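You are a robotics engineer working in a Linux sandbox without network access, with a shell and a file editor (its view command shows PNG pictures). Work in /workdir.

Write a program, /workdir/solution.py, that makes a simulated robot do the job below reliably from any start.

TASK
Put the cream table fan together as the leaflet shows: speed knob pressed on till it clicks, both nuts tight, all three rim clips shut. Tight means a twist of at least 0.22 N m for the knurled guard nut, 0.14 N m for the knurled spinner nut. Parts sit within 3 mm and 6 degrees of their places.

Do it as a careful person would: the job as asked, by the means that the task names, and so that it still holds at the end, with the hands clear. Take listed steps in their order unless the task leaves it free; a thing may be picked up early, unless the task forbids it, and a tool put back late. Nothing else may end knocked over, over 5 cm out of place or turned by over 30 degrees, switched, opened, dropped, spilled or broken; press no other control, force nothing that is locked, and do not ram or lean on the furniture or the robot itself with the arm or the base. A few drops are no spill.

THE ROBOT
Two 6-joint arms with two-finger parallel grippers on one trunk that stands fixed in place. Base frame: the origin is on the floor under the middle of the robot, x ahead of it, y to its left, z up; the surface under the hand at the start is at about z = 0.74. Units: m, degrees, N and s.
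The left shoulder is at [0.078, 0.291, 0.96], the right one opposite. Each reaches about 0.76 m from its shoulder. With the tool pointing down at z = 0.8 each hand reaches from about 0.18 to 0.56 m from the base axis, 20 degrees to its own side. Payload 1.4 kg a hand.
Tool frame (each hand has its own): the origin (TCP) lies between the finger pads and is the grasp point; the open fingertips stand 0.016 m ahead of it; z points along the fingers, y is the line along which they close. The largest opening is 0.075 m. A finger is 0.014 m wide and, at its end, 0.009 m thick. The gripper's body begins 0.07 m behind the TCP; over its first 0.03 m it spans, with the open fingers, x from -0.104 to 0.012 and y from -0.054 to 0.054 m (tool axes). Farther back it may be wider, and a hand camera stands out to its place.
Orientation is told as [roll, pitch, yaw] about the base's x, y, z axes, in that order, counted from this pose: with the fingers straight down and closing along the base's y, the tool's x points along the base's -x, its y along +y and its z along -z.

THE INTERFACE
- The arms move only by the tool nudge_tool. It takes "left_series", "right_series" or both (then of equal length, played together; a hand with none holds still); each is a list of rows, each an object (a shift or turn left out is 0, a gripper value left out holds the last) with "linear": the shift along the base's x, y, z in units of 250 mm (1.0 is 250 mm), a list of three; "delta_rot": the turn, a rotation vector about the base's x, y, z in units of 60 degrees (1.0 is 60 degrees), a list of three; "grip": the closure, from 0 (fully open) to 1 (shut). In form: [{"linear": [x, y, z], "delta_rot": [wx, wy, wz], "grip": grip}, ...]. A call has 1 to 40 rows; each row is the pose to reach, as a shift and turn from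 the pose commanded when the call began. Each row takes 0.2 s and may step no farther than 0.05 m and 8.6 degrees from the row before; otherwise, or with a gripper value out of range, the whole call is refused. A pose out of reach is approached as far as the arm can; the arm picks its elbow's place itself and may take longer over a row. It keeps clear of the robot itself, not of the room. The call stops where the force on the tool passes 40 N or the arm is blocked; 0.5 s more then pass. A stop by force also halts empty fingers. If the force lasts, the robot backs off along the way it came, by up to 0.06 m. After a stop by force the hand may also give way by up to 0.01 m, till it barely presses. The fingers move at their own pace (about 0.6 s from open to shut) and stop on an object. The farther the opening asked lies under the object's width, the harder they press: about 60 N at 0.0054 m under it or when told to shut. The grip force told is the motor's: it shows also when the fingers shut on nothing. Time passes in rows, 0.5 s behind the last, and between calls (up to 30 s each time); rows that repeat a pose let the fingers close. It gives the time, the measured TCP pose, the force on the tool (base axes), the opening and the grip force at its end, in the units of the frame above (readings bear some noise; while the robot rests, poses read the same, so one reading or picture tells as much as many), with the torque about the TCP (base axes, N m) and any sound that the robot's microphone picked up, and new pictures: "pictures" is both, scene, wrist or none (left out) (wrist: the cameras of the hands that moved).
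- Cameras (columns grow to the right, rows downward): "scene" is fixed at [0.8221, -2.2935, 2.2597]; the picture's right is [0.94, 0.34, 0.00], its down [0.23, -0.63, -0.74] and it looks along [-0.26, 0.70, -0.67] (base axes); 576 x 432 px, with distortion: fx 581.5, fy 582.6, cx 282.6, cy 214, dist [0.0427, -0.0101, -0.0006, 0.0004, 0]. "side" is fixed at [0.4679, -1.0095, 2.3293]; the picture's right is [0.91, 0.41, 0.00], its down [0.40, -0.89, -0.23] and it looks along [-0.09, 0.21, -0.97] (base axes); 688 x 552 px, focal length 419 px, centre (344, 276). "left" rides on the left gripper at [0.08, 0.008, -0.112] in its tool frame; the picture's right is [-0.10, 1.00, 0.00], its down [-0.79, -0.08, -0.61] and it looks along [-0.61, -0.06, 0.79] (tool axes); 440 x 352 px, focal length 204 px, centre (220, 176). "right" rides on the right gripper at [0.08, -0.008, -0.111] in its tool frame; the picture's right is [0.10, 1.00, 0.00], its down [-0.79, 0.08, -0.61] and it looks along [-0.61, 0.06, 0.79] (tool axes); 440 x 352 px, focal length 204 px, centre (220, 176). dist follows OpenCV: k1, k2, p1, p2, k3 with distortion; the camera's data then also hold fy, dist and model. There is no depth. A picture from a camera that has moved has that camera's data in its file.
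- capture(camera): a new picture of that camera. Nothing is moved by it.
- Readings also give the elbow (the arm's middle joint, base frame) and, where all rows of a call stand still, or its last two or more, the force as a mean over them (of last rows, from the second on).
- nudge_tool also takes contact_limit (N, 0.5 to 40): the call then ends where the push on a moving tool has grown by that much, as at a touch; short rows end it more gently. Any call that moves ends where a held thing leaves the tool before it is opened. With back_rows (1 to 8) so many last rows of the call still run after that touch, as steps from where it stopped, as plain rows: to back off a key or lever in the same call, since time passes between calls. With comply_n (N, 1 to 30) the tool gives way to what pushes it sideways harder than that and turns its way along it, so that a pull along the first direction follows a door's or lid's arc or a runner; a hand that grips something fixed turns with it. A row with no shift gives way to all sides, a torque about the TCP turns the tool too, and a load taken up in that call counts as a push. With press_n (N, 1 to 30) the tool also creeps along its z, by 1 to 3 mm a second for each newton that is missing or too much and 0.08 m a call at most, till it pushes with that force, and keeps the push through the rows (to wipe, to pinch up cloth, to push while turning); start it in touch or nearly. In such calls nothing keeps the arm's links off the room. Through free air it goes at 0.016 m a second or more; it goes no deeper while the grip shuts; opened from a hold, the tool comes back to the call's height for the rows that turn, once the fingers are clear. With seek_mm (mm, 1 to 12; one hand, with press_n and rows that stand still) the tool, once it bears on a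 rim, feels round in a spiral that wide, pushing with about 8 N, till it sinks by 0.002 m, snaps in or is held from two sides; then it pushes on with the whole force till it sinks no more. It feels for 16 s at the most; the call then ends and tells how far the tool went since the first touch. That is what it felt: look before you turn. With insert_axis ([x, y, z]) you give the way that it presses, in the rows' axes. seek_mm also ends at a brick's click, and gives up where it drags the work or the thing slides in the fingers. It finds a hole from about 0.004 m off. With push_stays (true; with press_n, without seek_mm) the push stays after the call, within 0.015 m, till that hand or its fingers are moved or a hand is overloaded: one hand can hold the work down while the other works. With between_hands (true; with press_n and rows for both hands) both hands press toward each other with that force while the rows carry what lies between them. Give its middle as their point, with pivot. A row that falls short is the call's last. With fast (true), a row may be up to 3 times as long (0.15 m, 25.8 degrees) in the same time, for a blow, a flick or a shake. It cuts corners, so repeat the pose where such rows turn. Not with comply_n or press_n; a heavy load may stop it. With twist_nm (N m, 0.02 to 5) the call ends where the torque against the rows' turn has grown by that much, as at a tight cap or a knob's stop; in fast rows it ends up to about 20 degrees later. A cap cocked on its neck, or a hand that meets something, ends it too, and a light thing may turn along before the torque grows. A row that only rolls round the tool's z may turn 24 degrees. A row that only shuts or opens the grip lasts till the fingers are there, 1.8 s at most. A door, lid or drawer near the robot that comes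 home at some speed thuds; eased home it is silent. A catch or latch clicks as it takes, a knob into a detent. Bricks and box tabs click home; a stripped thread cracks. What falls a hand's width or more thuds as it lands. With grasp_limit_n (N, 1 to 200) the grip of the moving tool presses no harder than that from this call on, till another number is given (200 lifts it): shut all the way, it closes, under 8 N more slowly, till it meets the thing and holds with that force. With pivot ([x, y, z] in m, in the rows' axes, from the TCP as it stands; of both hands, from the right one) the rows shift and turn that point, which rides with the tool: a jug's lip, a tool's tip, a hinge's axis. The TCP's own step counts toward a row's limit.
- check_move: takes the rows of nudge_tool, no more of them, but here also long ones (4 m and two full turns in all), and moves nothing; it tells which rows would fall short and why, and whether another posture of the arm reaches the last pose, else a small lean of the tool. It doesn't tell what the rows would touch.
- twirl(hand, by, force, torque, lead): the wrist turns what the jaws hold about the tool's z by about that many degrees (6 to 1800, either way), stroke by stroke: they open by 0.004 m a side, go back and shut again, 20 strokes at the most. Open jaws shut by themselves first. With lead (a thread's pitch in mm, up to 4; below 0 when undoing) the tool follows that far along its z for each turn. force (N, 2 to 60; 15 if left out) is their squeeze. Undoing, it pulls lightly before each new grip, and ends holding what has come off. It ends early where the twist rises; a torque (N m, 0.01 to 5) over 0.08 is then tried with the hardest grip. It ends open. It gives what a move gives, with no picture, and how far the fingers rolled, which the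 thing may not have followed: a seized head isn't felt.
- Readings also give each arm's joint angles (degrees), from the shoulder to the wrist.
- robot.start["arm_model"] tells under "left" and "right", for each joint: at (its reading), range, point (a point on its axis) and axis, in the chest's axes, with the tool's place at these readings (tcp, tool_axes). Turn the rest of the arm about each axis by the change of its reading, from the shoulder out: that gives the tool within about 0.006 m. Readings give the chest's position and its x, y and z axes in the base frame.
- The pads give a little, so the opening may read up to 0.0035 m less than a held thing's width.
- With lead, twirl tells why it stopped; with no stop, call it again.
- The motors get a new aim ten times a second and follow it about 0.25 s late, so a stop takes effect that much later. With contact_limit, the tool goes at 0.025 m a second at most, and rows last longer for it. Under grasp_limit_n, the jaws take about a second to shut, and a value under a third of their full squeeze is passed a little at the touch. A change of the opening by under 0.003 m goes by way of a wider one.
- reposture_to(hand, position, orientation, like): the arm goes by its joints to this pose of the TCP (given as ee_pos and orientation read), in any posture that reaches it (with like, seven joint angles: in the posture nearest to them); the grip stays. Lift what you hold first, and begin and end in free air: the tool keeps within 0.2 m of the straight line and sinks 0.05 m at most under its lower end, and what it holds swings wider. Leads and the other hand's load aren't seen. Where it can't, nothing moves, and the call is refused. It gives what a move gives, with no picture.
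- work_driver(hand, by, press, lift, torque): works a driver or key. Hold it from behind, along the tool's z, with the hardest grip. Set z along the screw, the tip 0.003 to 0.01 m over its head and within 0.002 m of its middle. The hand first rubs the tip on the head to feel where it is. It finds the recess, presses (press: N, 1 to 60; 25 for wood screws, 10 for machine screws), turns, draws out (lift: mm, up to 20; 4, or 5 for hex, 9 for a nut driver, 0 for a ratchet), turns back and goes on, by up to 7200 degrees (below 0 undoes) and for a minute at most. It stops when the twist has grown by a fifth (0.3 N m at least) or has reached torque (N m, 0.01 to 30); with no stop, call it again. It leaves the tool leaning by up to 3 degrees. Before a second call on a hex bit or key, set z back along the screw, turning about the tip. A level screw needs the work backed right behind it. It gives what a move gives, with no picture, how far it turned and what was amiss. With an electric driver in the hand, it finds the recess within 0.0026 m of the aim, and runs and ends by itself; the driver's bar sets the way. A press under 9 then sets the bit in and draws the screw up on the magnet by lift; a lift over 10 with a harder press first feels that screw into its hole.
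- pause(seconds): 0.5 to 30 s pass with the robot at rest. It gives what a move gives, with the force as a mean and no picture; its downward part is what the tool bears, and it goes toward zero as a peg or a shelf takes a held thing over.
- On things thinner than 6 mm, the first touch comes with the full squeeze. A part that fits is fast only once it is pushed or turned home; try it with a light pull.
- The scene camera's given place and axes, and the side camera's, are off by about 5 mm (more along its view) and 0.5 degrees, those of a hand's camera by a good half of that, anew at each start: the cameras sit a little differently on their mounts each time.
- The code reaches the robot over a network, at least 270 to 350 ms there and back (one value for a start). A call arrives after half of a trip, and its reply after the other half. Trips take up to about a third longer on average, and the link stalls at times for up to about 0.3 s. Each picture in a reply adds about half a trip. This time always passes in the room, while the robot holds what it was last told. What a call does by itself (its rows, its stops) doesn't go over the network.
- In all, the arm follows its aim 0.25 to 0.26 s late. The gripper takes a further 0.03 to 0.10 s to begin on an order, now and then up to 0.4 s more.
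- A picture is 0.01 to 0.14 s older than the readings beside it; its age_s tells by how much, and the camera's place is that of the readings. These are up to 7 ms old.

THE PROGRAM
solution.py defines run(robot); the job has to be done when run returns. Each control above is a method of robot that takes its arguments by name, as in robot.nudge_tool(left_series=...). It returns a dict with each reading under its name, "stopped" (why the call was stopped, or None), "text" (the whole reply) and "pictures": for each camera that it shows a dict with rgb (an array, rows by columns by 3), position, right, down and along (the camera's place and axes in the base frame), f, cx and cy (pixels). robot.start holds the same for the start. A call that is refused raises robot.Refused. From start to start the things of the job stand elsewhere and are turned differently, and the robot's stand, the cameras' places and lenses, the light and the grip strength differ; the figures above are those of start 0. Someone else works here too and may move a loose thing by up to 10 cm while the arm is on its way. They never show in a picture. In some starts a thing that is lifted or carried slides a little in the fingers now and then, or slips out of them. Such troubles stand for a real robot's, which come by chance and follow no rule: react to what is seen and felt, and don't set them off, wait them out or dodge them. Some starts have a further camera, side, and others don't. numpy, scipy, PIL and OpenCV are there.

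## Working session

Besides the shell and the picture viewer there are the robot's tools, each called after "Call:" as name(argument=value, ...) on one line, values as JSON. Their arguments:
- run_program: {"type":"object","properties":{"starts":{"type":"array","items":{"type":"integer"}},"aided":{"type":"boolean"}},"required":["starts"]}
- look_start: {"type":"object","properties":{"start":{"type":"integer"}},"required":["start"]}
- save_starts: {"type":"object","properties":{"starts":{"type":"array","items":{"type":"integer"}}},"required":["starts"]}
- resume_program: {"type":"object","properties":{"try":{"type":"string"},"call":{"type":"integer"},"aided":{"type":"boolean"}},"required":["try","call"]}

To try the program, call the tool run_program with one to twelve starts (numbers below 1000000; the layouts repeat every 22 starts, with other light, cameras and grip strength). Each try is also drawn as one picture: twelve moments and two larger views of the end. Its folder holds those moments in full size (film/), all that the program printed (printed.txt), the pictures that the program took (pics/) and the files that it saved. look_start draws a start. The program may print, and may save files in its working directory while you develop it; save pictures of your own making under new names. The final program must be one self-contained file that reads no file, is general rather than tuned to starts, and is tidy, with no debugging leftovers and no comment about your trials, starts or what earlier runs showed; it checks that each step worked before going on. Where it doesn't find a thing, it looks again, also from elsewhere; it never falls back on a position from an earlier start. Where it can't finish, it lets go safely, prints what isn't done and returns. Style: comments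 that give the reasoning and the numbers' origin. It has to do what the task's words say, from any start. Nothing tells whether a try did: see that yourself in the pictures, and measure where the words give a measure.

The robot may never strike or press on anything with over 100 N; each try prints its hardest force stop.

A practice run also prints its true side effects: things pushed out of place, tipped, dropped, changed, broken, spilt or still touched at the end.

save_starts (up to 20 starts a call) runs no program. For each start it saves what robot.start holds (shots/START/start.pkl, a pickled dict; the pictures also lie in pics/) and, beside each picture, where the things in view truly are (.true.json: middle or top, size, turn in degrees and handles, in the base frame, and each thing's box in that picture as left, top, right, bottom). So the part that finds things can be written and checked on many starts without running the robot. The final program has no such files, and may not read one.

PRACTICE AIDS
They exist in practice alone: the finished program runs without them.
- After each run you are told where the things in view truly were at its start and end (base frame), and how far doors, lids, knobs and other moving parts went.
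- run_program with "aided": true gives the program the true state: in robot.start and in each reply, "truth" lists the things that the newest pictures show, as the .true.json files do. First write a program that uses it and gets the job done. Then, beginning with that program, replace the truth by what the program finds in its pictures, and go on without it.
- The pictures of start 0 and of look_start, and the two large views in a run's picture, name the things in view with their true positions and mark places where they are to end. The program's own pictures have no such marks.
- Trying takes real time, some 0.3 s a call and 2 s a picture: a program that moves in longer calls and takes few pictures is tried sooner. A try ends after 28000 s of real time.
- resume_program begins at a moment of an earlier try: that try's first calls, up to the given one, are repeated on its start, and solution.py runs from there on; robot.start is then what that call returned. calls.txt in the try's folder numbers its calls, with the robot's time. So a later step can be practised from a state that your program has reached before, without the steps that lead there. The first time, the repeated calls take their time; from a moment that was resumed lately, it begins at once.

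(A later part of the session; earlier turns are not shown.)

```bash
cd /workdir; cat src/h_carry.py
```

```text
# ---------------------------------------------------------------- grasping and carrying

TURNS = np.arange(0, 360, 10.0)     # ways round a part from which a hand may come
LEANS = np.arange(0, 56, 5.0)
TIPS = np.tile(FINGER_POINTS[:, 2], 2) > -0.02


def fingertip(lean):
    """The point of the fingertips' end that a leaning hand brings onto a part's axis: near the lower corner."""
    ahead = 0.004 * np.clip(np.asarray(lean, float) / 20, -1, 1)
    return np.stack([ahead, 0 * ahead, 0 * ahead + 0.016], -1)


def pinch(azimuth, lean, low):
    """Tool poses that hold an upright cylinder, with the fingertips' lowest corner `low` over its foot.

    The fingers close along a level line, so the lean does not matter to the part."""
    azimuth, lean = np.broadcast_arrays(np.asarray(azimuth, float), np.asarray(lean, float))
    R, tip = tool(azimuth, lean), fingertip(lean)
    height = low + (0.007 - np.abs(tip[..., 0])) * np.abs(np.sin(np.radians(lean)))
    return height[..., None] * UP - apply(R, tip), R


def rim_grasps():
    """Tool poses on the rear guard's rim. Its wall slopes by 33 degrees, and so must the pads."""
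    side, lean, way = np.meshgrid([90.0, -90.0], np.arange(-10, 31, 5.0), TURNS, indexing="ij")
    slope = about([0, 1, 0], 33.0)
    R = slope @ tool(side, lean)
    p = [0.0868, 0, 0.033] - 0.012 * slope[:, 2] - apply(R, fingertip(lean))
    return apply(spin(way), p).reshape(-1, len(TURNS), 3), (spin(way) @ R).reshape(-1, len(TURNS), 3, 3), np.abs(lean).reshape(-1, len(TURNS))


class Hold:
    """The ways to hold a part: rows of like grasps, each from all ways round, in the part's frame."""

    def __init__(self, width, low=None, allowed=None):
        self.width = width
        self.opening = min(OPEN, width + 0.024)
        if low is None:
            self.p, self.R, lean = rim_grasps()
        else:
            way, lean = np.meshgrid(TURNS, LEANS)
            self.p, self.R = pinch(way, lean, low)
        self.cost = 0.003 * lean        # the more upright the hand, the better
        self.shunned = {hand: np.zeros(lean.shape) for hand in HANDS}   # what the grasps lose by failures
        self.allowed = np.ones(len(TURNS), bool) if allowed is None else allowed

    def fills(self, opening):
        """Whether the fingers' opening is that of the part; the pads give by up to 3.5 mm."""
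        return -0.0042 < opening - self.width < 0.004

    def shun(self, plan):
        """Make a grasp that has failed, and those like it, less likely to be chosen again."""
        rows, ways = np.indices(self.cost.shape)
        apart = np.hypot((rows - plan.row) / 2, wrap(ways - plan.way, len(TURNS)) / 3)
        self.shunned[plan.arm.name] += 0.25 * np.exp(-apart ** 2 / 2)

    def pose(self, row, way):
        return self.p[row, way], self.R[row, way]


class Plan:
    """A carry: the arm, its grasp, the degrees by which the part's goal is turned, and a mark for its ease."""

    GOOD = 1.25     # with 10 degrees left to every joint's limit and 9 mm of room, at both ends

    def __init__(self, mark=0.0, arm=None, row=0, way=0, turned=0.0):
        self.mark, self.arm, self.row, self.way, self.turned = mark, arm, row, way, turned


class Drag:
    """A slide of the propeller: marks for its end and for the whole, the arm and its tool's axes, the
    spot that is pushed on, the hub's way, and the parts that have to make room first."""

    def __init__(self, mark, gain, arm, spot, hubs, in_the_way):
        self.mark, self.gain, self.arm, self.R = mark, gain, arm, None
        self.spot, self.hubs, self.in_the_way = spot, hubs, in_the_way


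def best_of(plans):
    return max([Plan()] + list(plans), key=lambda plan: plan.mark)


def ablest(ends):
    """The arm that has the most ease at a goal."""
    return max(ends, key=lambda arm: ends[arm].clip(0).sum())


def lowest_tip(R):
    """From the TCP to the lowest point of the shut fingertips, for any stack of tool axes."""
    tips = FINGER_POINTS[FINGER_POINTS[:, 2] > 0.01]
    tips = np.r_[tips, tips * [1, -1, 1]] @ inverse(R)
    weight = np.exp(-(tips[..., 2:] - tips[..., 2:].min(-2, keepdims=True)) / 0.001)
    return (tips * weight).sum(-2) / weight.sum(-2)


HOVER = 0.04                                    # over a grasp: clear of all but the tallest part
# Spots on the blades' upper faces: the middle, and for an arm at full stretch one 11 mm from the tip.
BLADE_SPOTS = [spin(blade) @ spot for spot in ([0.056, 0, 0.011], [0.065, 0, 0.012]) for blade in (0, 120, 240)]


class Carrier(Finder):
    """Finds grasps, picks parts up and sets them down."""

    def __init__(self, robot):
        super().__init__(robot)
        # A finger beside the propeller's hub stands in a gap between blades; the other one then
        # stands over the low half of a blade, which leaves the hub's upper 12 mm to hold.
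        by_blades = np.isin((TURNS + 90) % 60, (40, 50))
        self.holds = {self.knob: Hold(0.0266, 0.003), self.nut: Hold(0.0442, 0.003), self.spinner: Hold(0.0302, 0.003),
                      self.propeller: Hold(0.0396, 0.014, by_blades), self.front: Hold(0.0494, 0.045),
                      self.rear: Hold(0.006)}
        self.taken_from = None      # the pose from which the part in hand was picked up
        self.last_pick = None       # the hold and the plan of the last pick

    def play(self, arm, p, R, width=None, **options):
        reply = super().play(arm, p, R, width, **options)
        part = self.held(arm)
        if part and ("left the tool" in (reply["stopped"] or "") or not self.holds[part].fills(arm.width)):
            part.holder, part.strayed = None, True
            part.pose = np.r_[part.p[:2], TABLE], spin(part.yaw)
            raise Trouble(f"the {part.name} has slipped out of the fingers")
        if "meet the other arm" in reply["text"]:
            raise Trouble("the arms are in each other's way")
        return reply

    def hand_for(self, part, pose):
        """The tool pose that has a held part at a pose."""
        R = pose[1] @ part.in_hand[1].T
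        return pose[0] - apply(R, part.in_hand[0]), R

    # ------------------------------------------------------------ choosing

    def ease(self, arm, poses, lift, width, but):
        """How easily a hand comes down on poses from a height: 1 is ample, under 0 it does not work."""
        q, above = arm.solve(*poses), arm.solve(*raised(poses, lift))
        ease = (np.minimum(arm.margin(q), arm.margin(above)) - 5) / 20
        fine = ease > 0
        if fine.any():
            centres, radii = arm_balls(arm, np.array([q[fine], above[fine]]), width)
            centres[0, :, :FINGER_COUNT][:, TIPS, 2] += 0.012   # the fingertips are meant to come near the ground
            room = clearance(self.known_obstacles(arm, but), centres, radii).min(0)
            # The clutter's map is a few mm too fat, but lacks thin wires: a near pass will do, a wide one is better.
            berth = clearance([self.clutter], centres, radii).min(0)
            ease[fine] = np.min([ease[fine], (room - 0.006) / 0.012, (berth - 0.002) / 0.04], 0)
        return np.minimum(ease, 1)

    def ease_at(self, arm, part, pose, lift=HOVER):
        """The ease of each of a part's grasps, were the part at a pose."""
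        hold = self.holds[part]
        return self.ease(arm, compose(pose, (hold.p, hold.R)), lift, hold.opening, [part])

    def pairing(self, arm, part, at_start, at_end, period):
        """The best grasp for both ends of a carry. The goal may be turned by any multiple of the period."""
        hold = self.holds[part]
        shifts = np.arange(0, len(TURNS), int((period or 10) / 10))
        at_end = np.array([np.roll(at_end, -shift, 1) for shift in shifts])
        least = np.minimum(at_start, at_end)
        marks = 1 + least + 0.1 * (at_start + at_end) - hold.cost - hold.shunned[arm.name]
        marks = np.where((least > 0) & hold.allowed, np.maximum(marks, 0.01), 0)
        shift, row, way = np.unravel_index(marks.argmax(), marks.shape)
        return Plan(marks.max(), arm, row, way, TURNS[shifts[shift]])

    def plan(self, part, pose, ends, period):
        """The best carry from a pose; ends has each arm's ease at the goal."""
        return best_of(self.pairing(arm, part, self.ease_at(arm, part, pose), at_end, period)
                       for arm, at_end in ends.items() if at_end.max() > 0)

    def space(self, part, spots, but=()):
        """How much room a part would have round it at places on the bench."""
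        # A small part needs room for the fingers that will fetch it.
        others = [lambda points, t=t: t.distance(points) - 0.015 * (t.radius < 0.03)
                  for t in self.things if t is not part and t not in but]
        others += [self.clutter]
        room = np.min([distance(spots + height * UP) for distance in others for height in (0.01, 0.03)], 0) - part.radius
        return np.where(inside(self.area, spots[:, :2], 0.01 - 0.6 * part.radius), room, -1.0)

    # ------------------------------------------------------------ doing

    def pick(self, part, plan):
        arm, hold = plan.arm, self.holds[part]
        grasp = lambda height: raised(compose(part.pose, hold.pose(plan.row, plan.way)), height)
        self.last_pick = hold, plan
        self.send(arm, grasp(HOVER), hold.opening)
        self.confirm(part, [self.look(arm)])
        self.line(arm, *grasp(0.008), step=0.008)
        self.confirm(part, [self.look(arm)], 0.002)
        if self.settle(arm, *grasp(0), within=0.0012) > 0.004:
            part.strayed = True
            raise Trouble(f"the fingers do not get round the {part.name}")
        self.grip(arm, 0, on=hold.width)
        if not hold.fills(arm.width):
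            part.strayed = True
            raise Trouble(f"the fingers did not get hold of the {part.name}")
        # A part that is on the shaft has to come straight off it.
        on_shaft = norm((part.p - self.fan.p)[:2]) < 0.03
        above = grasp(max(TABLE + SHAFT_TOP + 0.01 - part.p[2], 0.015) if on_shaft else HOVER)
        if part.p[2] < TABLE + 0.005:
            self.taken_from = part.pose
        part.holder, part.on_fan, part.in_hand = arm, None, relative(arm.pose(), part.pose)
        if part is not self.rear:
            part.in_hand[0][1] = 0      # the fingers have centred it
        part.as_gripped = part.in_hand
        self.line(arm, *above, step=0.005 if on_shaft else 0.015)
        self.track_load(arm, [self.look(arm)])

    def let_go(self, arm, width):
        """Open the fingers with the arm gone slack, so that it does not spring."""
        part = self.held(arm)
        self.lean_on(arm)
        if part:
            part.holder = None
        self.grip(arm, width)

    def draw_back(self, arm):
        """Draw the open fingers back along themselves, and a little up."""
        p, R = arm.pose()
        for back in (0.03 * R[:, 2] - 0.012 * UP, 0.03 * R[:, 2], -0.02 * UP):
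            if arm.margin(arm.solve(p - back, R)) > 2:
                return self.line(arm, p - back, step=0.015)

    def set_down(self, arm, goal):
        part = self.held(arm)
        self.travel(arm, self.hand_for(part, raised(goal, HOVER)))
        self.line(arm, *self.hand_for(part, raised(goal, 0.005)), step=0.012)
        self.line(arm, *self.hand_for(part, raised(goal, -0.001)), lead=self.lag(arm), step=0.003)
        self.let_go(arm, self.holds[part].opening)
        self.place(part, (np.r_[part.p[:2], TABLE], spin(part.yaw)))
        self.draw_back(arm)

    def plan_relay(self, part, worth, reach, but=()):
        """A carry to a spot of the bench to which `worth` gives a better mark, and that goal; or None.

        reach: the arm that will most likely take the part on from there; but: things that do not count."""
        spots = np.transpose(grid(np.arange(0.2, 0.8, 0.02), np.arange(-0.4, 0.4, 0.02), [TABLE]))
        space = self.space(part, spots, but)
        spots, space = spots[space > 0.012], space[space > 0.012]
        # A hand has the most freedom about half a metre from its shoulder.
        order = np.abs(norm((spots - reach.shoulder)[:, :2]) - 0.5) - np.minimum(space, 0.06) + 0.1 * norm(spots - part.p)
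        starts = {arm: self.ease_at(arm, part, part.pose) for arm in self.arms}
        best, goal, tried = Plan(worth(part.pose) + 0.2), None, 0
        for spot in spots[np.argsort(order)]:
            first = best_of(self.pairing(arm, part, at_start, self.ease_at(arm, part, (spot, part.pose[1])), None)
                            for arm, at_start in starts.items() if at_start.max() > 0)
            if first.mark:
                pose, tried = (spot, part.pose[1] @ spin(first.turned)), tried + 1
                second = worth(pose)
                first.mark = min(first.mark + 0.3, second) + 0.01 * second
                if first.mark > best.mark:
                    best, goal = first, pose
            if best.mark > Plan.GOOD + 0.3 or tried > (25 if goal else 80):
                break
        return goal and (best, goal)

    def relay(self, part, worth, reach):
        """Put a part on a spot of the bench to which `worth` gives a better mark; returns whether there was one."""
        found = self.plan_relay(part, worth, reach)
        if found:
            self.pick(part, found[0])
            self.set_down(found[0].arm, found[1])
        return bool(found)

    def supposing(self, thing, pose, question):
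        """Answer a question as if a thing were at another pose."""
        real, thing.pose = thing.pose, pose
        answer = question()
        thing.pose = real
        return answer

    # ------------------------------------------------------------ with the shut fingertips

    def touches(self, arm, part, point, R=None):
        """Tool axes with which the fingertips might bear on a point of a part, and their ease; the upright are liked."""
        if R is None:
            azimuths = self.facing(arm, point) + np.arange(-70, 71, 10.0)
            R = tool(*grid(azimuths, np.arange(10, 71, 4.0), np.arange(-105, 106, 15.0)))
        return R, self.ease(arm, (point - lowest_tip(R), R), 0.025, 0, [part]) * (0.8 - 0.2 * R[:, 2, 2])

    def touch(self, arm, R, part, spot, depth, check):
        """Set the shut fingertips on a spot of a part, and go on by a depth. check: tests a picture on the way."""
        tip = lowest_tip(R)
        self.send(arm, (part.at(spot) - tip + 0.025 * UP, R), 0.0)
        check([self.look(arm)])
        self.line(arm, part.at(spot) - tip + 0.012 * UP, R, step=0.005)
        self.settle(arm, part.at(spot) - tip + 0.005 * UP, R, within=0.0015)
        self.line(arm, part.at(spot) - tip - depth * UP, R, lead=self.lag(arm, push=1.0), step=0.003)

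    def plan_drag(self, worth):
        """How to slide the propeller, by a fingertip on a blade, to where `worth` gives it a better mark; or None."""
        part = self.propeller
        worth_at = lru_cache(None)(lambda x, y: worth(np.array([0.02 * x, 0.02 * y, TABLE])))
        nuts = [nut for nut in (self.nut, self.spinner) if not nut.on_fan]
        least = min(0.008, self.space(part, part.p[None], nuts)[0] - 0.002)
        holds = []
        for spot in BLADE_SPOTS:
            for arm in self.arms:
                R, ease = self.touches(arm, part, part.at(spot))
                some = self.random.permutation(np.flatnonzero(ease > 0.4 * max(ease.max(), 0)))[:200]
                holds += [(spot, arm, R[some], ease[some])] * bool(len(some))
        drags = []
        for way, distance in zip(*grid(np.arange(0, 360, 15.0), np.arange(0.03, 0.22, 0.02))):
            hubs = part.p + np.linspace(0, distance, 9)[:, None] * heading(way)
            if holds and self.space(part, hubs, nuts).min() > least:
                mark = worth_at(*np.round(hubs[-1, :2] / 0.02).astype(int))
                in_the_way = [nut for nut in nuts if self.in_swath(nut, nut.p, hubs)]
                for spot, arm, R, ease in holds:
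                    # The blade rises by 15 degrees anticlockwise, and the push tips it outward by 11.
                    # Down a slope of 17 degrees the fingertip slides off, and the sooner the nearer the tip.
                    askew = np.radians(way - part.yaw - bearing(spot))
                    downhill = 11 * np.cos(askew) - 15 * np.sin(askew)
                    cost = distance + 0.3 * len(in_the_way) + 0.04 * max(downhill - 5, 0) + 0.3 * (norm(spot) > 0.06)
                    drags.append((Drag(mark, mark - cost, arm, spot, hubs, in_the_way), R, ease))
        here = worth_at(*np.round(part.p[:2] / 0.02).astype(int))
        best, best_total = None, -np.inf
        for drag, R, ease in sorted(drags, key=lambda entry: -entry[0].gain):
            if drag.mark > here + 0.05 and drag.gain + 0.6 * ease.max() > best_total + 0.02:
                for tip in drag.hubs[[8, 4]] + part.pose[1] @ drag.spot:
                    ease = np.minimum(ease, self.touches(drag.arm, part, tip, R)[1])
                    R, ease = R[ease > 0], ease[ease > 0]
                if len(ease) and drag.gain + 0.6 * ease.max() > best_total:
                    best, best_total, drag.R = drag, drag.gain + 0.6 * ease.max(), R[ease.argmax()]
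        return best

    def in_swath(self, part, spot, hubs):
        return norm((hubs - spot)[:, :2]).min() < self.propeller.radius + part.radius + 0.012

    def drag(self, drag):
        """Slide the propeller over the bench, and find where it has got to.

        Its friction on the bench acts right under the fingertip, so it does not turn."""
        part, arm = self.propeller, drag.arm
        # The propeller tips till the blade rests on the bench, which takes the fingertip down by 7 mm.
        self.touch(arm, drag.R, part, drag.spot, 0.007, lambda views: self.confirm(part, views))
        self.lean_on(arm, 4.0)
        start, R = arm.pose()
        way = (drag.hubs[-1] - part.p) * [1, 1, 0]
        self.line(arm, start + way + 0.012 * unit(way), R, push=4.0, step=0.008)   # the soft arm trails by 12 mm
        self.lean_on(arm)
        part.pose, part.strayed = (part.p + (arm.pose()[0] - start) * [1, 1, 0], part.pose[1]), True
        self.line(arm, arm.pose()[0] + 0.032 * UP, R, step=0.008)
        if not self.refit(part, [self.look(arm)], [0.006, 0.006, 0.001, 0, 0, 4], FAR):
            self.find_again(part)
```

```bash
cd /workdir; sed -n 1,300p src/i_build.py
```

```text
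# ---------------------------------------------------------------- putting the fan together

# Where each part's foot belongs, in the fan's frame.
KNOB_SEAT, REAR_SEAT, NUT_SEAT = STEM + 0.001 * UP, FACE * UP, 0.1507 * UP
PROPELLER_SEAT, SPINNER_SEAT, FRONT_SEAT = 0.169 * UP, 0.1945 * UP, 0.181 * UP
PROPELLER_CLEAR = SHAFT_TOP - PROPELLER_SEAT[2] + 0.016
FRONT_CLEAR = SPINNER_SEAT[2] + 0.019 - FRONT_SEAT[2] + 0.012     # over the spinner nut
# A clip is pushed by this point inside the shut fingertips, on an arc of this radius about its hinge.
KNUCKLE, ARC = np.array([0.0, 0.0, 0.010]), 0.0185


class Fitter(Carrier):
    """The leaflet's steps. Each may be run again after a failure, from wherever its part then is."""

    hanging = NO_LEAD   # the lag of the hand that last came down through free air with a part

    def seat_ease(self, part, seat, lift):
        """Each arm's ease at a seat. Leaning by over 40 degrees, a hand neither sees nor holds its part well."""
        cost = self.holds[part].cost
        return {arm: self.ease_at(arm, part, (self.fan.at(seat), self.fan.pose[1]), lift) - 24 * np.maximum(cost - 0.12, 0)
                for arm in self.arms}

    def both_views(self, arm, watched):
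        return [self.look(arm)] + ([self.look(self.other(arm))] if watched else [])

    def offset(self, part, seat):
        """How far a part is beside and above its seat."""
        off = relative(self.fan.pose, part.pose)[0] - seat
        return norm(off[:2]), off[2]

    def over(self, part, seat, height):
        """The tool pose that has the held part so high over its seat, which is a pose in the fan's frame."""
        return self.hand_for(part, raised(compose(self.fan.pose, seat), height))

    def bring(self, arm, seat, clear, gap):
        """Carry the held part over its seat at a clear height, and let it hang `gap` over the seat, true to the
        fan as both hands' cameras see the two. Returns whether the other hand found a place to watch from."""
        part = self.held(arm)
        self.travel(arm, self.over(part, seat, clear))
        target = self.fan.at(seat[0]) + gap * UP
        own = unit((target - self.camera(arm, *arm.pose())[0]) * [1, 1, 0])
        # Seen from the side, and 35 degrees from above, which also shows what is inside the guard.
        watched = self.watch(self.other(arm), target, lambda sight: -np.abs(sight @ own) - np.abs(sight[:, 2] + 0.57),
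                             through=[part, self.fan, self.rear])
        self.track_both(arm, watched)
        self.settle(arm, *self.over(part, seat, clear), within=0.0025)
        self.line(arm, *self.over(part, seat, gap), lead=self.lag(arm), step=0.006)
        self.align(arm, seat, gap, watched)
        return watched

    def track_both(self, arm, watched):
        views = self.both_views(arm, watched)
        self.track_fan(views)
        self.track_load(arm, views)

    def align(self, arm, seat, height, watched):
        """Look and correct till the held part hangs plumb over its seat."""
        part = self.held(arm)
        for _ in range(4):
            self.track_both(arm, watched)
            beside, above = self.offset(part, seat[0])
            askew = np.degrees(norm(rotvec(part.pose[1] @ (self.fan.pose[1] @ seat[1]).T)))
            off = max(beside, askew / 1500, abs(above - height) / 5)
            if off > 0.0006:
                self.settle(arm, *self.over(part, seat, height))
            if off < 0.0015:
                break
        self.hanging = self.lag(arm)

    def pushing(self, push):
        """The lead with which a part that is let down bears on its seat with so many N."""
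        return self.hanging[0] - push / STIFFNESS * UP, self.hanging[1]

    def lower(self, arm, seat, entry):
        """Let the held part down on its seat, which it meets at the height `entry`; returns how high it stays.

        From here on the fan guides the part, and correcting would only shove the fan."""
        part = self.held(arm)
        above = lambda: self.offset(part, seat[0])[1]
        if entry > 0.008:
            self.line(arm, *self.over(part, seat, entry - 0.006), lead=self.hanging, step=0.002)
            if above() > entry - 0.002:
                self.feel_in(arm, self.over(part, seat, entry - 0.006), self.hanging)
            if above() > entry - 0.002:
                return above()
        self.line(arm, *self.over(part, seat, 0), lead=self.pushing(1.5), step=0.003)
        if part is self.rear and above() > 0.002:     # it may stand on the pins
            rocked = [self.over(part, (seat[0], seat[1] @ spin(angle)), 0) for angle in 3 * np.sin(np.linspace(0, 4 * np.pi, 25))]
            self.trace(arm, *map(np.array, zip(*rocked)), lead=self.pushing(2.0), step=0.003)
        return above()

    def feel_in(self, arm, pose, lead):
        """Circle a part that bears on a rim. The joints' friction swallows the first 3 mm of the circles."""
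        share = np.linspace(0, 1, 40)
        radius = 0.0055 * np.minimum(np.minimum(4 * share, 0.5 + 0.6 * share), 8 * (1 - share))
        self.trace(arm, pose[0] + radius[:, None] * heading(900 * share), np.array([pose[1]] * 40), lead=lead, step=0.003)

    def lift_off(self, arm, place, height):
        """Raise the held part from its place, with pulls too light to lift the fan; returns whether it came."""
        part = self.held(arm)
        seat = place, spin(part.yaw - self.fan.yaw)
        while self.offset(part, place)[1] < height - 0.003:
            before = self.offset(part, place)[1]
            self.line(arm, *self.over(part, seat, before + 0.013), lead=self.hanging, step=0.004)
            if self.offset(part, place)[1] < before + 0.003:
                return False
        return True

    def leave(self, arm, width=None):
        """Let go of a part on the fan."""
        part = self.held(arm)
        self.let_go(arm, width or self.holds[part].opening)
        part.on_fan = relative(self.fan.pose, part.pose)

    def seated(self, part, seat, views, proud=0.0):
        """Whether pictures show a part on its seat, or at most `proud` over it.

        On its seat it is centred by its fit, so sideways the pictures need only rule out that it lies beside it."""
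        self.track_fan(views)
        if not self.refit(part, views, [0.001, 0.001, 0.002, 2, 2, 3], FAR[2:]):
            return False
        beside, above = self.offset(part, seat)
        return beside < 0.004 and above < proud + 0.0022 and part.tilt < 4

    def put_on(self, part, place, period, clear, entry, proud=0.0):
        """Fetch a part and lower it on its place, which it meets at the height `entry`. It may stay `proud` over it."""
        plan = self.fetch(part, self.seat_ease(part, place, clear), period)
        arm, seat = plan.arm, (place, spin(plan.turned))
        watched = self.bring(arm, seat, clear, entry + 0.004)
        for _ in range(3):
            if self.lower(arm, seat, entry) < proud + 0.003:
                break
            if not self.lift_off(arm, place, entry + 0.004):
                self.line(arm, *self.over(part, seat, 0), lead=self.pushing(3.0), step=0.003)
                break
            self.settle(arm, *self.over(part, seat, entry + 0.004), within=0.001)
            self.align(arm, seat, entry + 0.004, watched)
        else:
            raise Trouble(f"the {part.name} does not go on")
        self.leave(arm)
        self.draw_back(arm)
        if not self.seated(part, place, self.both_views(arm, watched), proud):
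            raise Trouble(f"the {part.name} does not sit on its place")

    # ------------------------------------------------------------ knob

    def fit_knob(self):
        """Hang the knob on its stem, then press it home with the fingertips: held, it would be tilted and jam."""
        knob, top = self.knob, self.knob.height * UP
        if not (knob.on_fan and self.offset(knob, KNOB_SEAT)[1] < 0.006):
            self.sounds = ""
            self.put_on(knob, KNOB_SEAT, None, 0.03, STEM_TOP - KNOB_SEAT[2], 0.003)
        ways = []
        for arm in self.arms:
            R, ease = self.touches(arm, knob, knob.at(top))
            R, ease = R[ease > 0], ease[ease > 0]
            # The less the wrist has to be strained, the surer is the push's direction.
            strain = norm(arm.strain(arm.solve(knob.at(top) - lowest_tip(R), R)))
            ways += [(mark, arm, axes) for mark, axes in zip(np.minimum(ease, 0.6) - 40 * strain, R)]
        if not ways:
            raise Trouble("no hand reaches the speed knob")
        _, arm, R = max(ways, key=lambda way: way[0])
        clicked = lambda: "snap" in self.sounds or "click" in self.sounds
        if not clicked():
            self.touch(arm, R, knob, top, 0.001, self.track_fan)
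            for push in (5, 10, 15, 20, 25, 30):
                if not clicked():
                    self.lean_on(arm, push)
            self.lean_on(arm)
            self.line(arm, arm.pose()[0] + 0.025 * UP, R, step=0.008)
            self.seated(knob, KNOB_SEAT, [self.look(arm)])
        if not clicked():
            raise Trouble("the speed knob does not click")

    # ------------------------------------------------------------ rear guard and propeller

    def fit_rear_guard(self):
        if not self.rear.on_fan:
            self.look_ahead()
        self.put_on(self.rear, REAR_SEAT, 180, SHAFT_TOP - FACE + 0.015, BOSS_TOP - FACE)

    def later(self, question):
        """Answer a question about the time when the rear guard will be on the fan."""
        return self.supposing(self.rear, (self.fan.at(REAR_SEAT), self.fan.pose[1]), question)

    def ends(self, part):
        """Each arm's ease in bringing a nut or the front guard to the fan."""
        if part is self.front:
            return self.later(lambda: self.seat_ease(part, FRONT_SEAT, FRONT_CLEAR))
        return self.later(lambda: self.stroke_ease(part, NUT_SEAT if part is self.nut else SPINNER_SEAT)[1])

    def shift(self, part, taken=lambda spot: False):
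        """Move a part whose turn is still to come to where it is better to be had, and off the spots that are taken."""
        ends = self.ends(part)
        worth = lambda pose: -1.0 if taken(pose[0]) else self.later(lambda: self.plan(part, pose, ends, part.period).mark)
        return self.relay(part, worth, ablest(ends))

    def make_room(self, part, worth, reach):
        """Move a later part off a spot where this one can be handed on; returns whether that was possible."""
        for other in (self.spinner, self.front):
            if other is not part and not other.on_fan:
                found = self.supposing(other, raised(other.pose, -1.0), lambda: self.plan_relay(part, worth, reach))
                if found and self.shift(other, lambda spot: norm(spot - found[1][0]) < part.span + other.span + 0.02):
                    return True
        return False

    def fetch(self, part, ends, period):
        """Pick a part up with a grasp that also works at its goal, first bringing it nearer if need be."""
        worth = lambda pose: self.plan(part, pose, ends, period).mark
        for _ in range(4):
            mark = worth(part.pose)
            if mark >= Plan.GOOD or not (self.relay(part, worth, ablest(ends)) or not mark and self.make_room(part, worth, ablest(ends))):
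                break
        plan = self.plan(part, part.pose, ends, period)
        if not plan.mark:
            raise Trouble(f"no hand can carry the {part.name} to the fan")
        self.pick(part, plan)
        return plan

    def propeller_marks(self):
        """A mark for where the propeller lies, and a function that gives such a mark for any spot.

        It is that of the carry to the fan; where a hand can at least pick it up and hand it on, it is up to 0.9."""
        part = self.propeller
        ends = self.later(lambda: self.seat_ease(part, PROPELLER_SEAT, PROPELLER_CLEAR))

        def worth(spot, turns=(-1, 0, 1)):      # a drag may turn it a little
            starts = {arm: self.later(lambda: self.ease_at(arm, part, (spot, part.pose[1]))) for arm in self.arms}
            mark = min(best_of(self.pairing(arm, part, np.roll(at_start, turned, 1), ends[arm], None)
                               for arm, at_start in starts.items()).mark for turned in turns)
            mark = max(mark, 0.9 * max((ease * self.holds[part].allowed).max() for ease in starts.values()))
            # Of spots that are out of reach, the nearer are better.
            return mark or -4 * max(min(norm((spot - arm.shoulder)[:2]) for arm in self.arms) - 0.6, 0)

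        return worth(part.p, [0]), worth

    def draw_propeller_near(self):
        """The propeller mostly lies too far away to be gripped by its hub; a blade is nearer."""
        for _ in range(6):
            mark, worth = self.propeller_marks()
            drag = mark < Plan.GOOD and self.plan_drag(worth)
            if not drag or drag.mark < mark + 0.05:
                return
            if not drag.in_the_way:
                self.drag(drag)
            elif not self.shift(drag.in_the_way[0], lambda spot: self.in_swath(drag.in_the_way[0], spot, drag.hubs)):
                return

    def look_ahead(self):
        """The mounted rear guard overhangs the bench: first move the parts to which it would bar the way."""
        for nut in (self.nut, self.spinner):
            if self.later(lambda: max(self.ease_at(arm, nut, nut.pose).max() for arm in self.arms)) < 0.3:
                self.shift(nut)
        mark, worth = self.propeller_marks()
        if mark < 0.5:
            drag = self.later(lambda: self.plan_drag(worth))
            if not drag or drag.mark < 0.5:
                self.draw_propeller_near()

    def fit_propeller(self):
        if self.propeller.p[2] < TABLE + 0.005:
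            self.draw_propeller_near()
        self.put_on(self.propeller, PROPELLER_SEAT, None, PROPELLER_CLEAR, SHAFT_TOP - PROPELLER_SEAT[2])

    # ------------------------------------------------------------ nuts

    def fit_guard_nut(self):
        self.screw_on(self.nut, NUT_SEAT, BOSS_TOP, 0.22)

    def fit_spinner(self):
        self.screw_on(self.spinner, SPINNER_SEAT, SHAFT_TOP, 0.14)

    def stroke_ease(self, nut, place):
        """The longest stroke (degrees) that a hand makes with ease, and each arm's ease for grasps that begin it."""
        above, down = self.seat_ease(nut, place, SHAFT_TOP - place[2] + 0.012), self.seat_ease(nut, place, 0.012)
        for stroke in (100, 80, 60, 40):
            ends = {arm: np.min([above[arm]] + [np.roll(down[arm], k, 1) for k in range(stroke // 10 + 1)], 0) for arm in self.arms}
            if max(ease.max() for ease in ends.values()) > 0.4:
                break
        return stroke, ends

    def swing(self, arm, degrees, **options):
        """Turn the hand clockwise about the fan's shaft, which is how both threads tighten."""
        p, R = arm.pose()
        turns = spin(np.linspace(0, -degrees, 30)[1:])
        return self.trace(arm, self.fan.p + turns @ (p - self.fan.p), turns @ R, **options)

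    def start_nut(self, arm, seat, top, stroke, clear):
        """Set the held nut on its thread and turn it till a light pull shows that the thread has taken it."""
        nut, entry = self.held(arm), top - seat[0][2]
        for _ in range(4):
            self.bring(arm, seat, clear, entry + 0.004)
            self.line(arm, *self.over(nut, seat, entry - 0.004), lead=self.pushing(1.0), step=0.002)
            self.park(self.other(arm))
            self.swing(arm, stroke, lead=(-0.003 * UP, np.eye(3)), swing=5, twist_nm=0.1)
            if not self.lift_off(arm, seat[0], clear):
                return self.lean_on(arm)
        raise Trouble(f"the thread does not take the {nut.name}")
```

```bash
cd /workdir; sed -n 301,545p src/i_build.py
```

```text
    def regrip(self, arm, nut, row, azimuth, force, lead):
        """Swing the open hand back round a nut on the fan, and grip it there.

        The joints' friction is the same at each stroke: returns the lead that will make up for it next time."""
        centre = np.r_[self.fan.p[:2], nut.p[2]], np.eye(3)
        now = bearing(arm.pose()[1][:, 1]) - 90
        p, R = compose(centre, pinch(np.linspace(azimuth - wrap(azimuth - now), azimuth, 30)[1:], LEANS[row], 0.0035))
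        self.trace(arm, p, R, lead=lead)
        lead = self.lag(arm)
        if norm(arm.pose()[0] - p[-1]) > 0.0018:
            self.settle(arm, p[-1], R[-1], within=0.0015)
        self.grip(arm, 0, force, self.holds[nut].width)
        if not self.holds[nut].fills(arm.width):
            nut.strayed = True
            raise Trouble(f"the fingers did not get hold of the {nut.name}")
        return lead

    def measure_nut(self, arm, nut, place):
        """How high over its seat a nut is on its thread: as the hand's camera shows it, or else as reckoned."""
        views = [self.look(arm)]
        self.track_fan(views)
        self.place(nut, (np.r_[self.fan.p[:2], nut.p[2]], np.eye(3)))
        self.refit(nut, views, [0.0005, 0.0005, 0.002, 1, 1, 0])
        return self.offset(nut, place)[1]

    def screw_on(self, nut, place, top, tight):
        """Run a nut down its thread in strokes, and tighten it to well over `tight` (N m)."""
        clear, opening = SHAFT_TOP - place[2] + 0.012, self.holds[nut].width + 0.012
        stroke, ends = self.stroke_ease(nut, place)
        if nut.on_fan:
            plan = best_of(self.pairing(arm, nut, ease, ease, 360) for arm, ease in ends.items())
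            if not plan.mark:
                raise Trouble(f"no hand can turn the {nut.name}")
            arm, azimuth = plan.arm, self.fan.yaw + TURNS[plan.way]
            grasp = compose((np.r_[self.fan.p[:2], nut.p[2]], np.eye(3)), pinch(azimuth, LEANS[plan.row], 0.0035))
            self.send(arm, raised(grasp, clear - 0.01), opening)
            self.track_fan([self.look(arm)])
            self.line(arm, *grasp, step=0.01)
        else:
            plan = self.fetch(nut, ends, None)
            arm, azimuth = plan.arm, self.fan.yaw + TURNS[plan.way] + plan.turned
            self.start_nut(arm, (place, spin(plan.turned)), top, stroke, clear)
            self.leave(arm, opening)
        # Both threads have a pitch of 1.25 mm, so 10 mm of them take 8 turns.
        snug, lead, above = 0, NO_LEAD, 0.0     # snug: how many strokes on end have stopped on their twist
        for count in range(int(11 * 360 / stroke)):
            if snug or count % 4 == 0:
                above = self.measure_nut(arm, nut, place)
            if snug and above < 0.0015 * snug:
                self.regrip(arm, nut, plan.row, azimuth, 50, lead)
                # Pushing down keeps the fan from turning along. Slow rows keep the stop from coming late.
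                self.lean_on(arm, 4.0)
                reply = self.swing(arm, min(stroke, 50), push=4.0, swing=1.5, twist_nm=1.6 * tight)
                self.let_go(arm, opening)
                if "torque" in (reply["stopped"] or ""):
                    self.draw_back(arm)
                    if self.measure_nut(arm, nut, place) < 0.003:
                        return
                    raise Trouble(f"the {nut.name} has jammed above its seat")
                snug = min(snug, 1)
            else:
                lead = self.regrip(arm, nut, plan.row, azimuth, 20, lead)
                reply = self.swing(arm, stroke, lead=(-0.0005 * UP, np.eye(3)), swing=7 if above > 0.003 else 5, twist_nm=0.075)
                snug = snug + 1 if "torque" in (reply["stopped"] or "") else 0
                self.grip(arm, opening)
                self.place(nut, raised(nut.pose, -0.00125 * stroke / 360 * (not snug)))
        raise Trouble(f"the {nut.name} does not get tight")

    # ------------------------------------------------------------ front guard and clips

    def fit_front_guard(self):
        self.put_on(self.front, FRONT_SEAT, 120, FRONT_CLEAR, 0.006)

    def clip_views(self):
        """Pictures of the clips, from above and as far as can be from outside: the cage then hides the least."""
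        views = []
        for arm in self.arms:
            self.park(self.other(arm))
            for clip in CLIP_TURNS:
                outward = self.front.pose[1] @ heading(clip)
                if self.watch(arm, self.front.at(spin(clip) @ HINGE), lambda sight: -2 * np.abs(sight[:, 2] + 0.75) - sight @ outward,
                              through=[self.front, self.rear]):
                    views.append(self.look(arm))
        if not (views and self.refit(self.front, views, [0.003, 0.003, 0.001, 1, 1, 0], FAR[2:])):
            raise Trouble("the front guard is not to be seen on the fan")
        self.track_clips(views, 66)
        # The guard sits on the rear one, so the fan is wherever the guard is; its base tells how it is turned.
        seen = self.front.pose
        guess = seen[0] - FRONT_SEAT, self.fan.pose[1]
        found = fit(self.fan.shape, views, guess, [0.001, 0.001, 0.001, 0, 0, 3], FAR[2:], self.covers(self.fan))
        self.place(self.fan, found.pose if found.support > THERE else guess)
        self.place(self.front, seen)
        return views

    def is_shut(self, clip, views):
        """Whether the views would show a clip's tab if it were open, and do not."""
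        marks, pixels = (table[0] for table in tab_marks(views, self.front.pose, [clip], CLIP_ANGLES, self.blue_covers()))
        return pixels[-1] > 40 and marks[1:].max() < max(marks[0], TAB_SEEN)

    def turn_front(self, degrees):
        """Turn the front guard on the rim, by its cap."""
        guard, hold = self.front, self.holds[self.front]
        ends = self.seat_ease(guard, FRONT_SEAT, 0.025)
        plan = best_of(self.pairing(arm, guard, np.roll(ease, 1, 1), np.minimum(ease, np.roll(ease, 2, 1)), 360) for arm, ease in ends.items())
        if not plan.mark:
            raise Trouble("no hand can turn the front guard")
        arm = plan.arm
        grasp = lambda height: raised(compose((guard.p, self.fan.pose[1]), hold.pose(plan.row, plan.way - 1)), height)
        self.send(arm, grasp(0.025), hold.opening)
        self.line(arm, *grasp(0.005), step=0.01)
        self.settle(arm, *grasp(0), within=0.001)
        self.grip(arm, 0, 20, hold.width)
        self.swing(arm, -degrees, lead=self.lag(arm), swing=2)
        self.let_go(arm, hold.opening)
        self.place(guard, (guard.p, guard.pose[1] @ spin(degrees)))
        self.draw_back(arm)

    def square_front(self):
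        """See that the front guard has a clip at the fan's back, as in the leaflet; returns the last pictures."""
        for _ in range(4):
            views = self.clip_views()
            askew = wrap(self.front.yaw - self.fan.yaw, 120)
            if abs(askew) < 2.5:
                return views
            self.turn_front(-askew)
        raise Trouble("the front guard stays turned off its place")

    def on_arc(self, clip, R, angle, radius=ARC):
        """Where the TCP is when the fingertips stand at an angle from straight below a clip's hinge."""
        local = HINGE + radius * about([0, -1, 0], np.asarray(angle, float)) @ -UP
        return self.front.at(local @ spin(clip).T) - apply(R, KNUCKLE)

    def pusher(self, arm, clip):
        """The tool axes with which a hand best pushes a clip shut, and a mark for them."""
        azimuth, lean, roll = grid(self.facing(arm, self.front.p) + np.arange(-120, 121, 10.0), np.arange(0, 91, 10.0), np.arange(-90, 91, 45.0))
        R = tool(azimuth, lean, roll)
        dome = self.front.bodies[:-len(CLIP_TURNS)]
        obstacles = self.known_obstacles(arm, [self.front]) + [self.clutter, lambda points: self.front.distance(points, dome)]
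        margin, room = np.full(len(R), 99.0), np.full(len(R), 1.0)
        for angle, radius in ((150, 0.045), (150, ARC), (90, ARC), (30, ARC), (60, 0.04)):
            q = arm.solve(self.on_arc(clip, R, angle, radius), R)
            margin = np.minimum(margin, arm.margin(q))
            good = (margin > 5) & (room > 0.001)
            centres, radii = arm_balls(arm, q[good], 0)
            behind = np.r_[np.tile(FINGER_POINTS[:, 2], 2) < 0.004, np.ones(len(radii) - FINGER_COUNT, bool)]
            room[good] = np.minimum(room[good], clearance(obstacles, centres[:, behind], radii[behind]))
        inward = unit(-self.front.pose[1] @ heading(clip) - UP)
        marks = 2 + R[:, :, 2] @ inward + 60 * np.minimum(room, 0.012) + np.minimum(margin, 20) / 40 - 0.001 * np.abs(roll)
        marks *= (margin > 5) & (room > 0.001)
        return marks.max(), arm, R[marks.argmax()]

    def push_clip(self, clip, last):
        """Swing a clip down with the shut fingertips, to the angle `last`. It takes 1 to 2 N."""
        mark, arm, R = max((self.pusher(arm, clip) for arm in self.arms), key=lambda way: way[0])
        if not mark:
            raise Trouble("no hand reaches one of the clips")
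        self.send(arm, (self.on_arc(clip, R, 150, 0.045), R), 0.0)
        views = [self.look(arm)]    # the last push may have turned the guard
        if self.refit(self.front, views, [0.0015, 0.0015, 0.0007, 0, 0, 0]):
            self.track_clips(views, 12)
        self.line(arm, self.on_arc(clip, R, 150, 0.025), R, step=0.01)
        self.settle(arm, self.on_arc(clip, R, 150), R, within=0.001)
        lead = self.lag(arm)
        for angles in np.array_split(np.linspace(150, last, 25)[1:], 4):
            self.trace(arm, self.on_arc(clip, R, angles), np.array([R] * len(angles)), lead=lead, step=0.003)
        self.line(arm, self.on_arc(clip, R, 60, 0.04), R, step=0.01)

    def shut_clips(self):
        self.square_front()
        open_clips = CLIP_TURNS
        for last in (25, 20, 15, 15):
            for clip in open_clips:
                self.push_clip(clip, last)
            views = self.square_front()
            open_clips = [clip for clip in CLIP_TURNS if not self.is_shut(clip, views)]
            if not open_clips:
                return
        raise Trouble("a clip stays open")

    # ------------------------------------------------------------ failures

    def clear_hands(self):
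        """Put back what a hand still holds, or leave it on the fan if it is fast there, and park both."""
        for arm in self.arms:
            part = self.held(arm)
            if part:
                self.park(self.other(arm))
            if part and norm((part.p - self.fan.at(STEM if part is self.knob else UP))[:2]) < 0.01:
                place = relative(self.fan.pose, part.pose)[0]
                if not self.lift_off(arm, place, (STEM_TOP + 0.01 if part is self.knob else 0.225) - place[2]):
                    self.leave(arm)
                    self.draw_back(arm)
        for arm in sorted(self.arms, key=lambda arm: self.held(arm) is not None):
            if self.held(arm):
                self.set_down(arm, self.taken_from)
            elif 0.002 < arm.width and arm.gripping:
                self.let_go(arm, min(OPEN, arm.width + 0.02))
                self.draw_back(arm)
            self.park(arm)
            # After a stop at speed the robot's aim is not where the hand was read. At rest here it is, to 3 mm.
            if norm(arm.aim[0] - arm.read[0]) > 0.006:
                arm.aim = arm.read

    def persist(self, step, tries=7):
        """Do a step; after a failure clear the hands, find what has strayed, and do it again."""
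        for attempt in range(tries):
            try:
                if attempt:
                    self.clear_hands()
                for thing in self.things:
                    if thing.strayed:
                        self.find_again(thing)
                return step()
            except Trouble as why:
                print(f"{step.__name__}: {why}")
                trouble = why
                if self.last_pick:
                    self.last_pick[0].shun(self.last_pick[1])
                for arm in self.arms:       # better a shaky reach than none
                    arm.reserve *= 0.5 if attempt > 2 else 1
        raise trouble


def run(robot):
    fitter = Fitter(robot)
    steps = [("the speed knob", fitter.fit_knob), ("the rear guard", fitter.fit_rear_guard),
             ("the guard nut", fitter.fit_guard_nut), ("the propeller", fitter.fit_propeller),
             ("the spinner nut", fitter.fit_spinner), ("the front guard", fitter.fit_front_guard),
             ("the rim clips", fitter.shut_clips)]
    try:
        fitter.take_stock()
        while steps:
            fitter.persist(steps[0][1])
            steps.pop(0)
        print("The fan is put together.")
    except Trouble as why:
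        print(f"Giving up: {why}. Not done: {', '.join(name for name, _ in steps)}.")
    for _ in range(3):
        try:
            return fitter.clear_hands()
        except Trouble as why:
            print(f"Clearing the hands: {why}")
```

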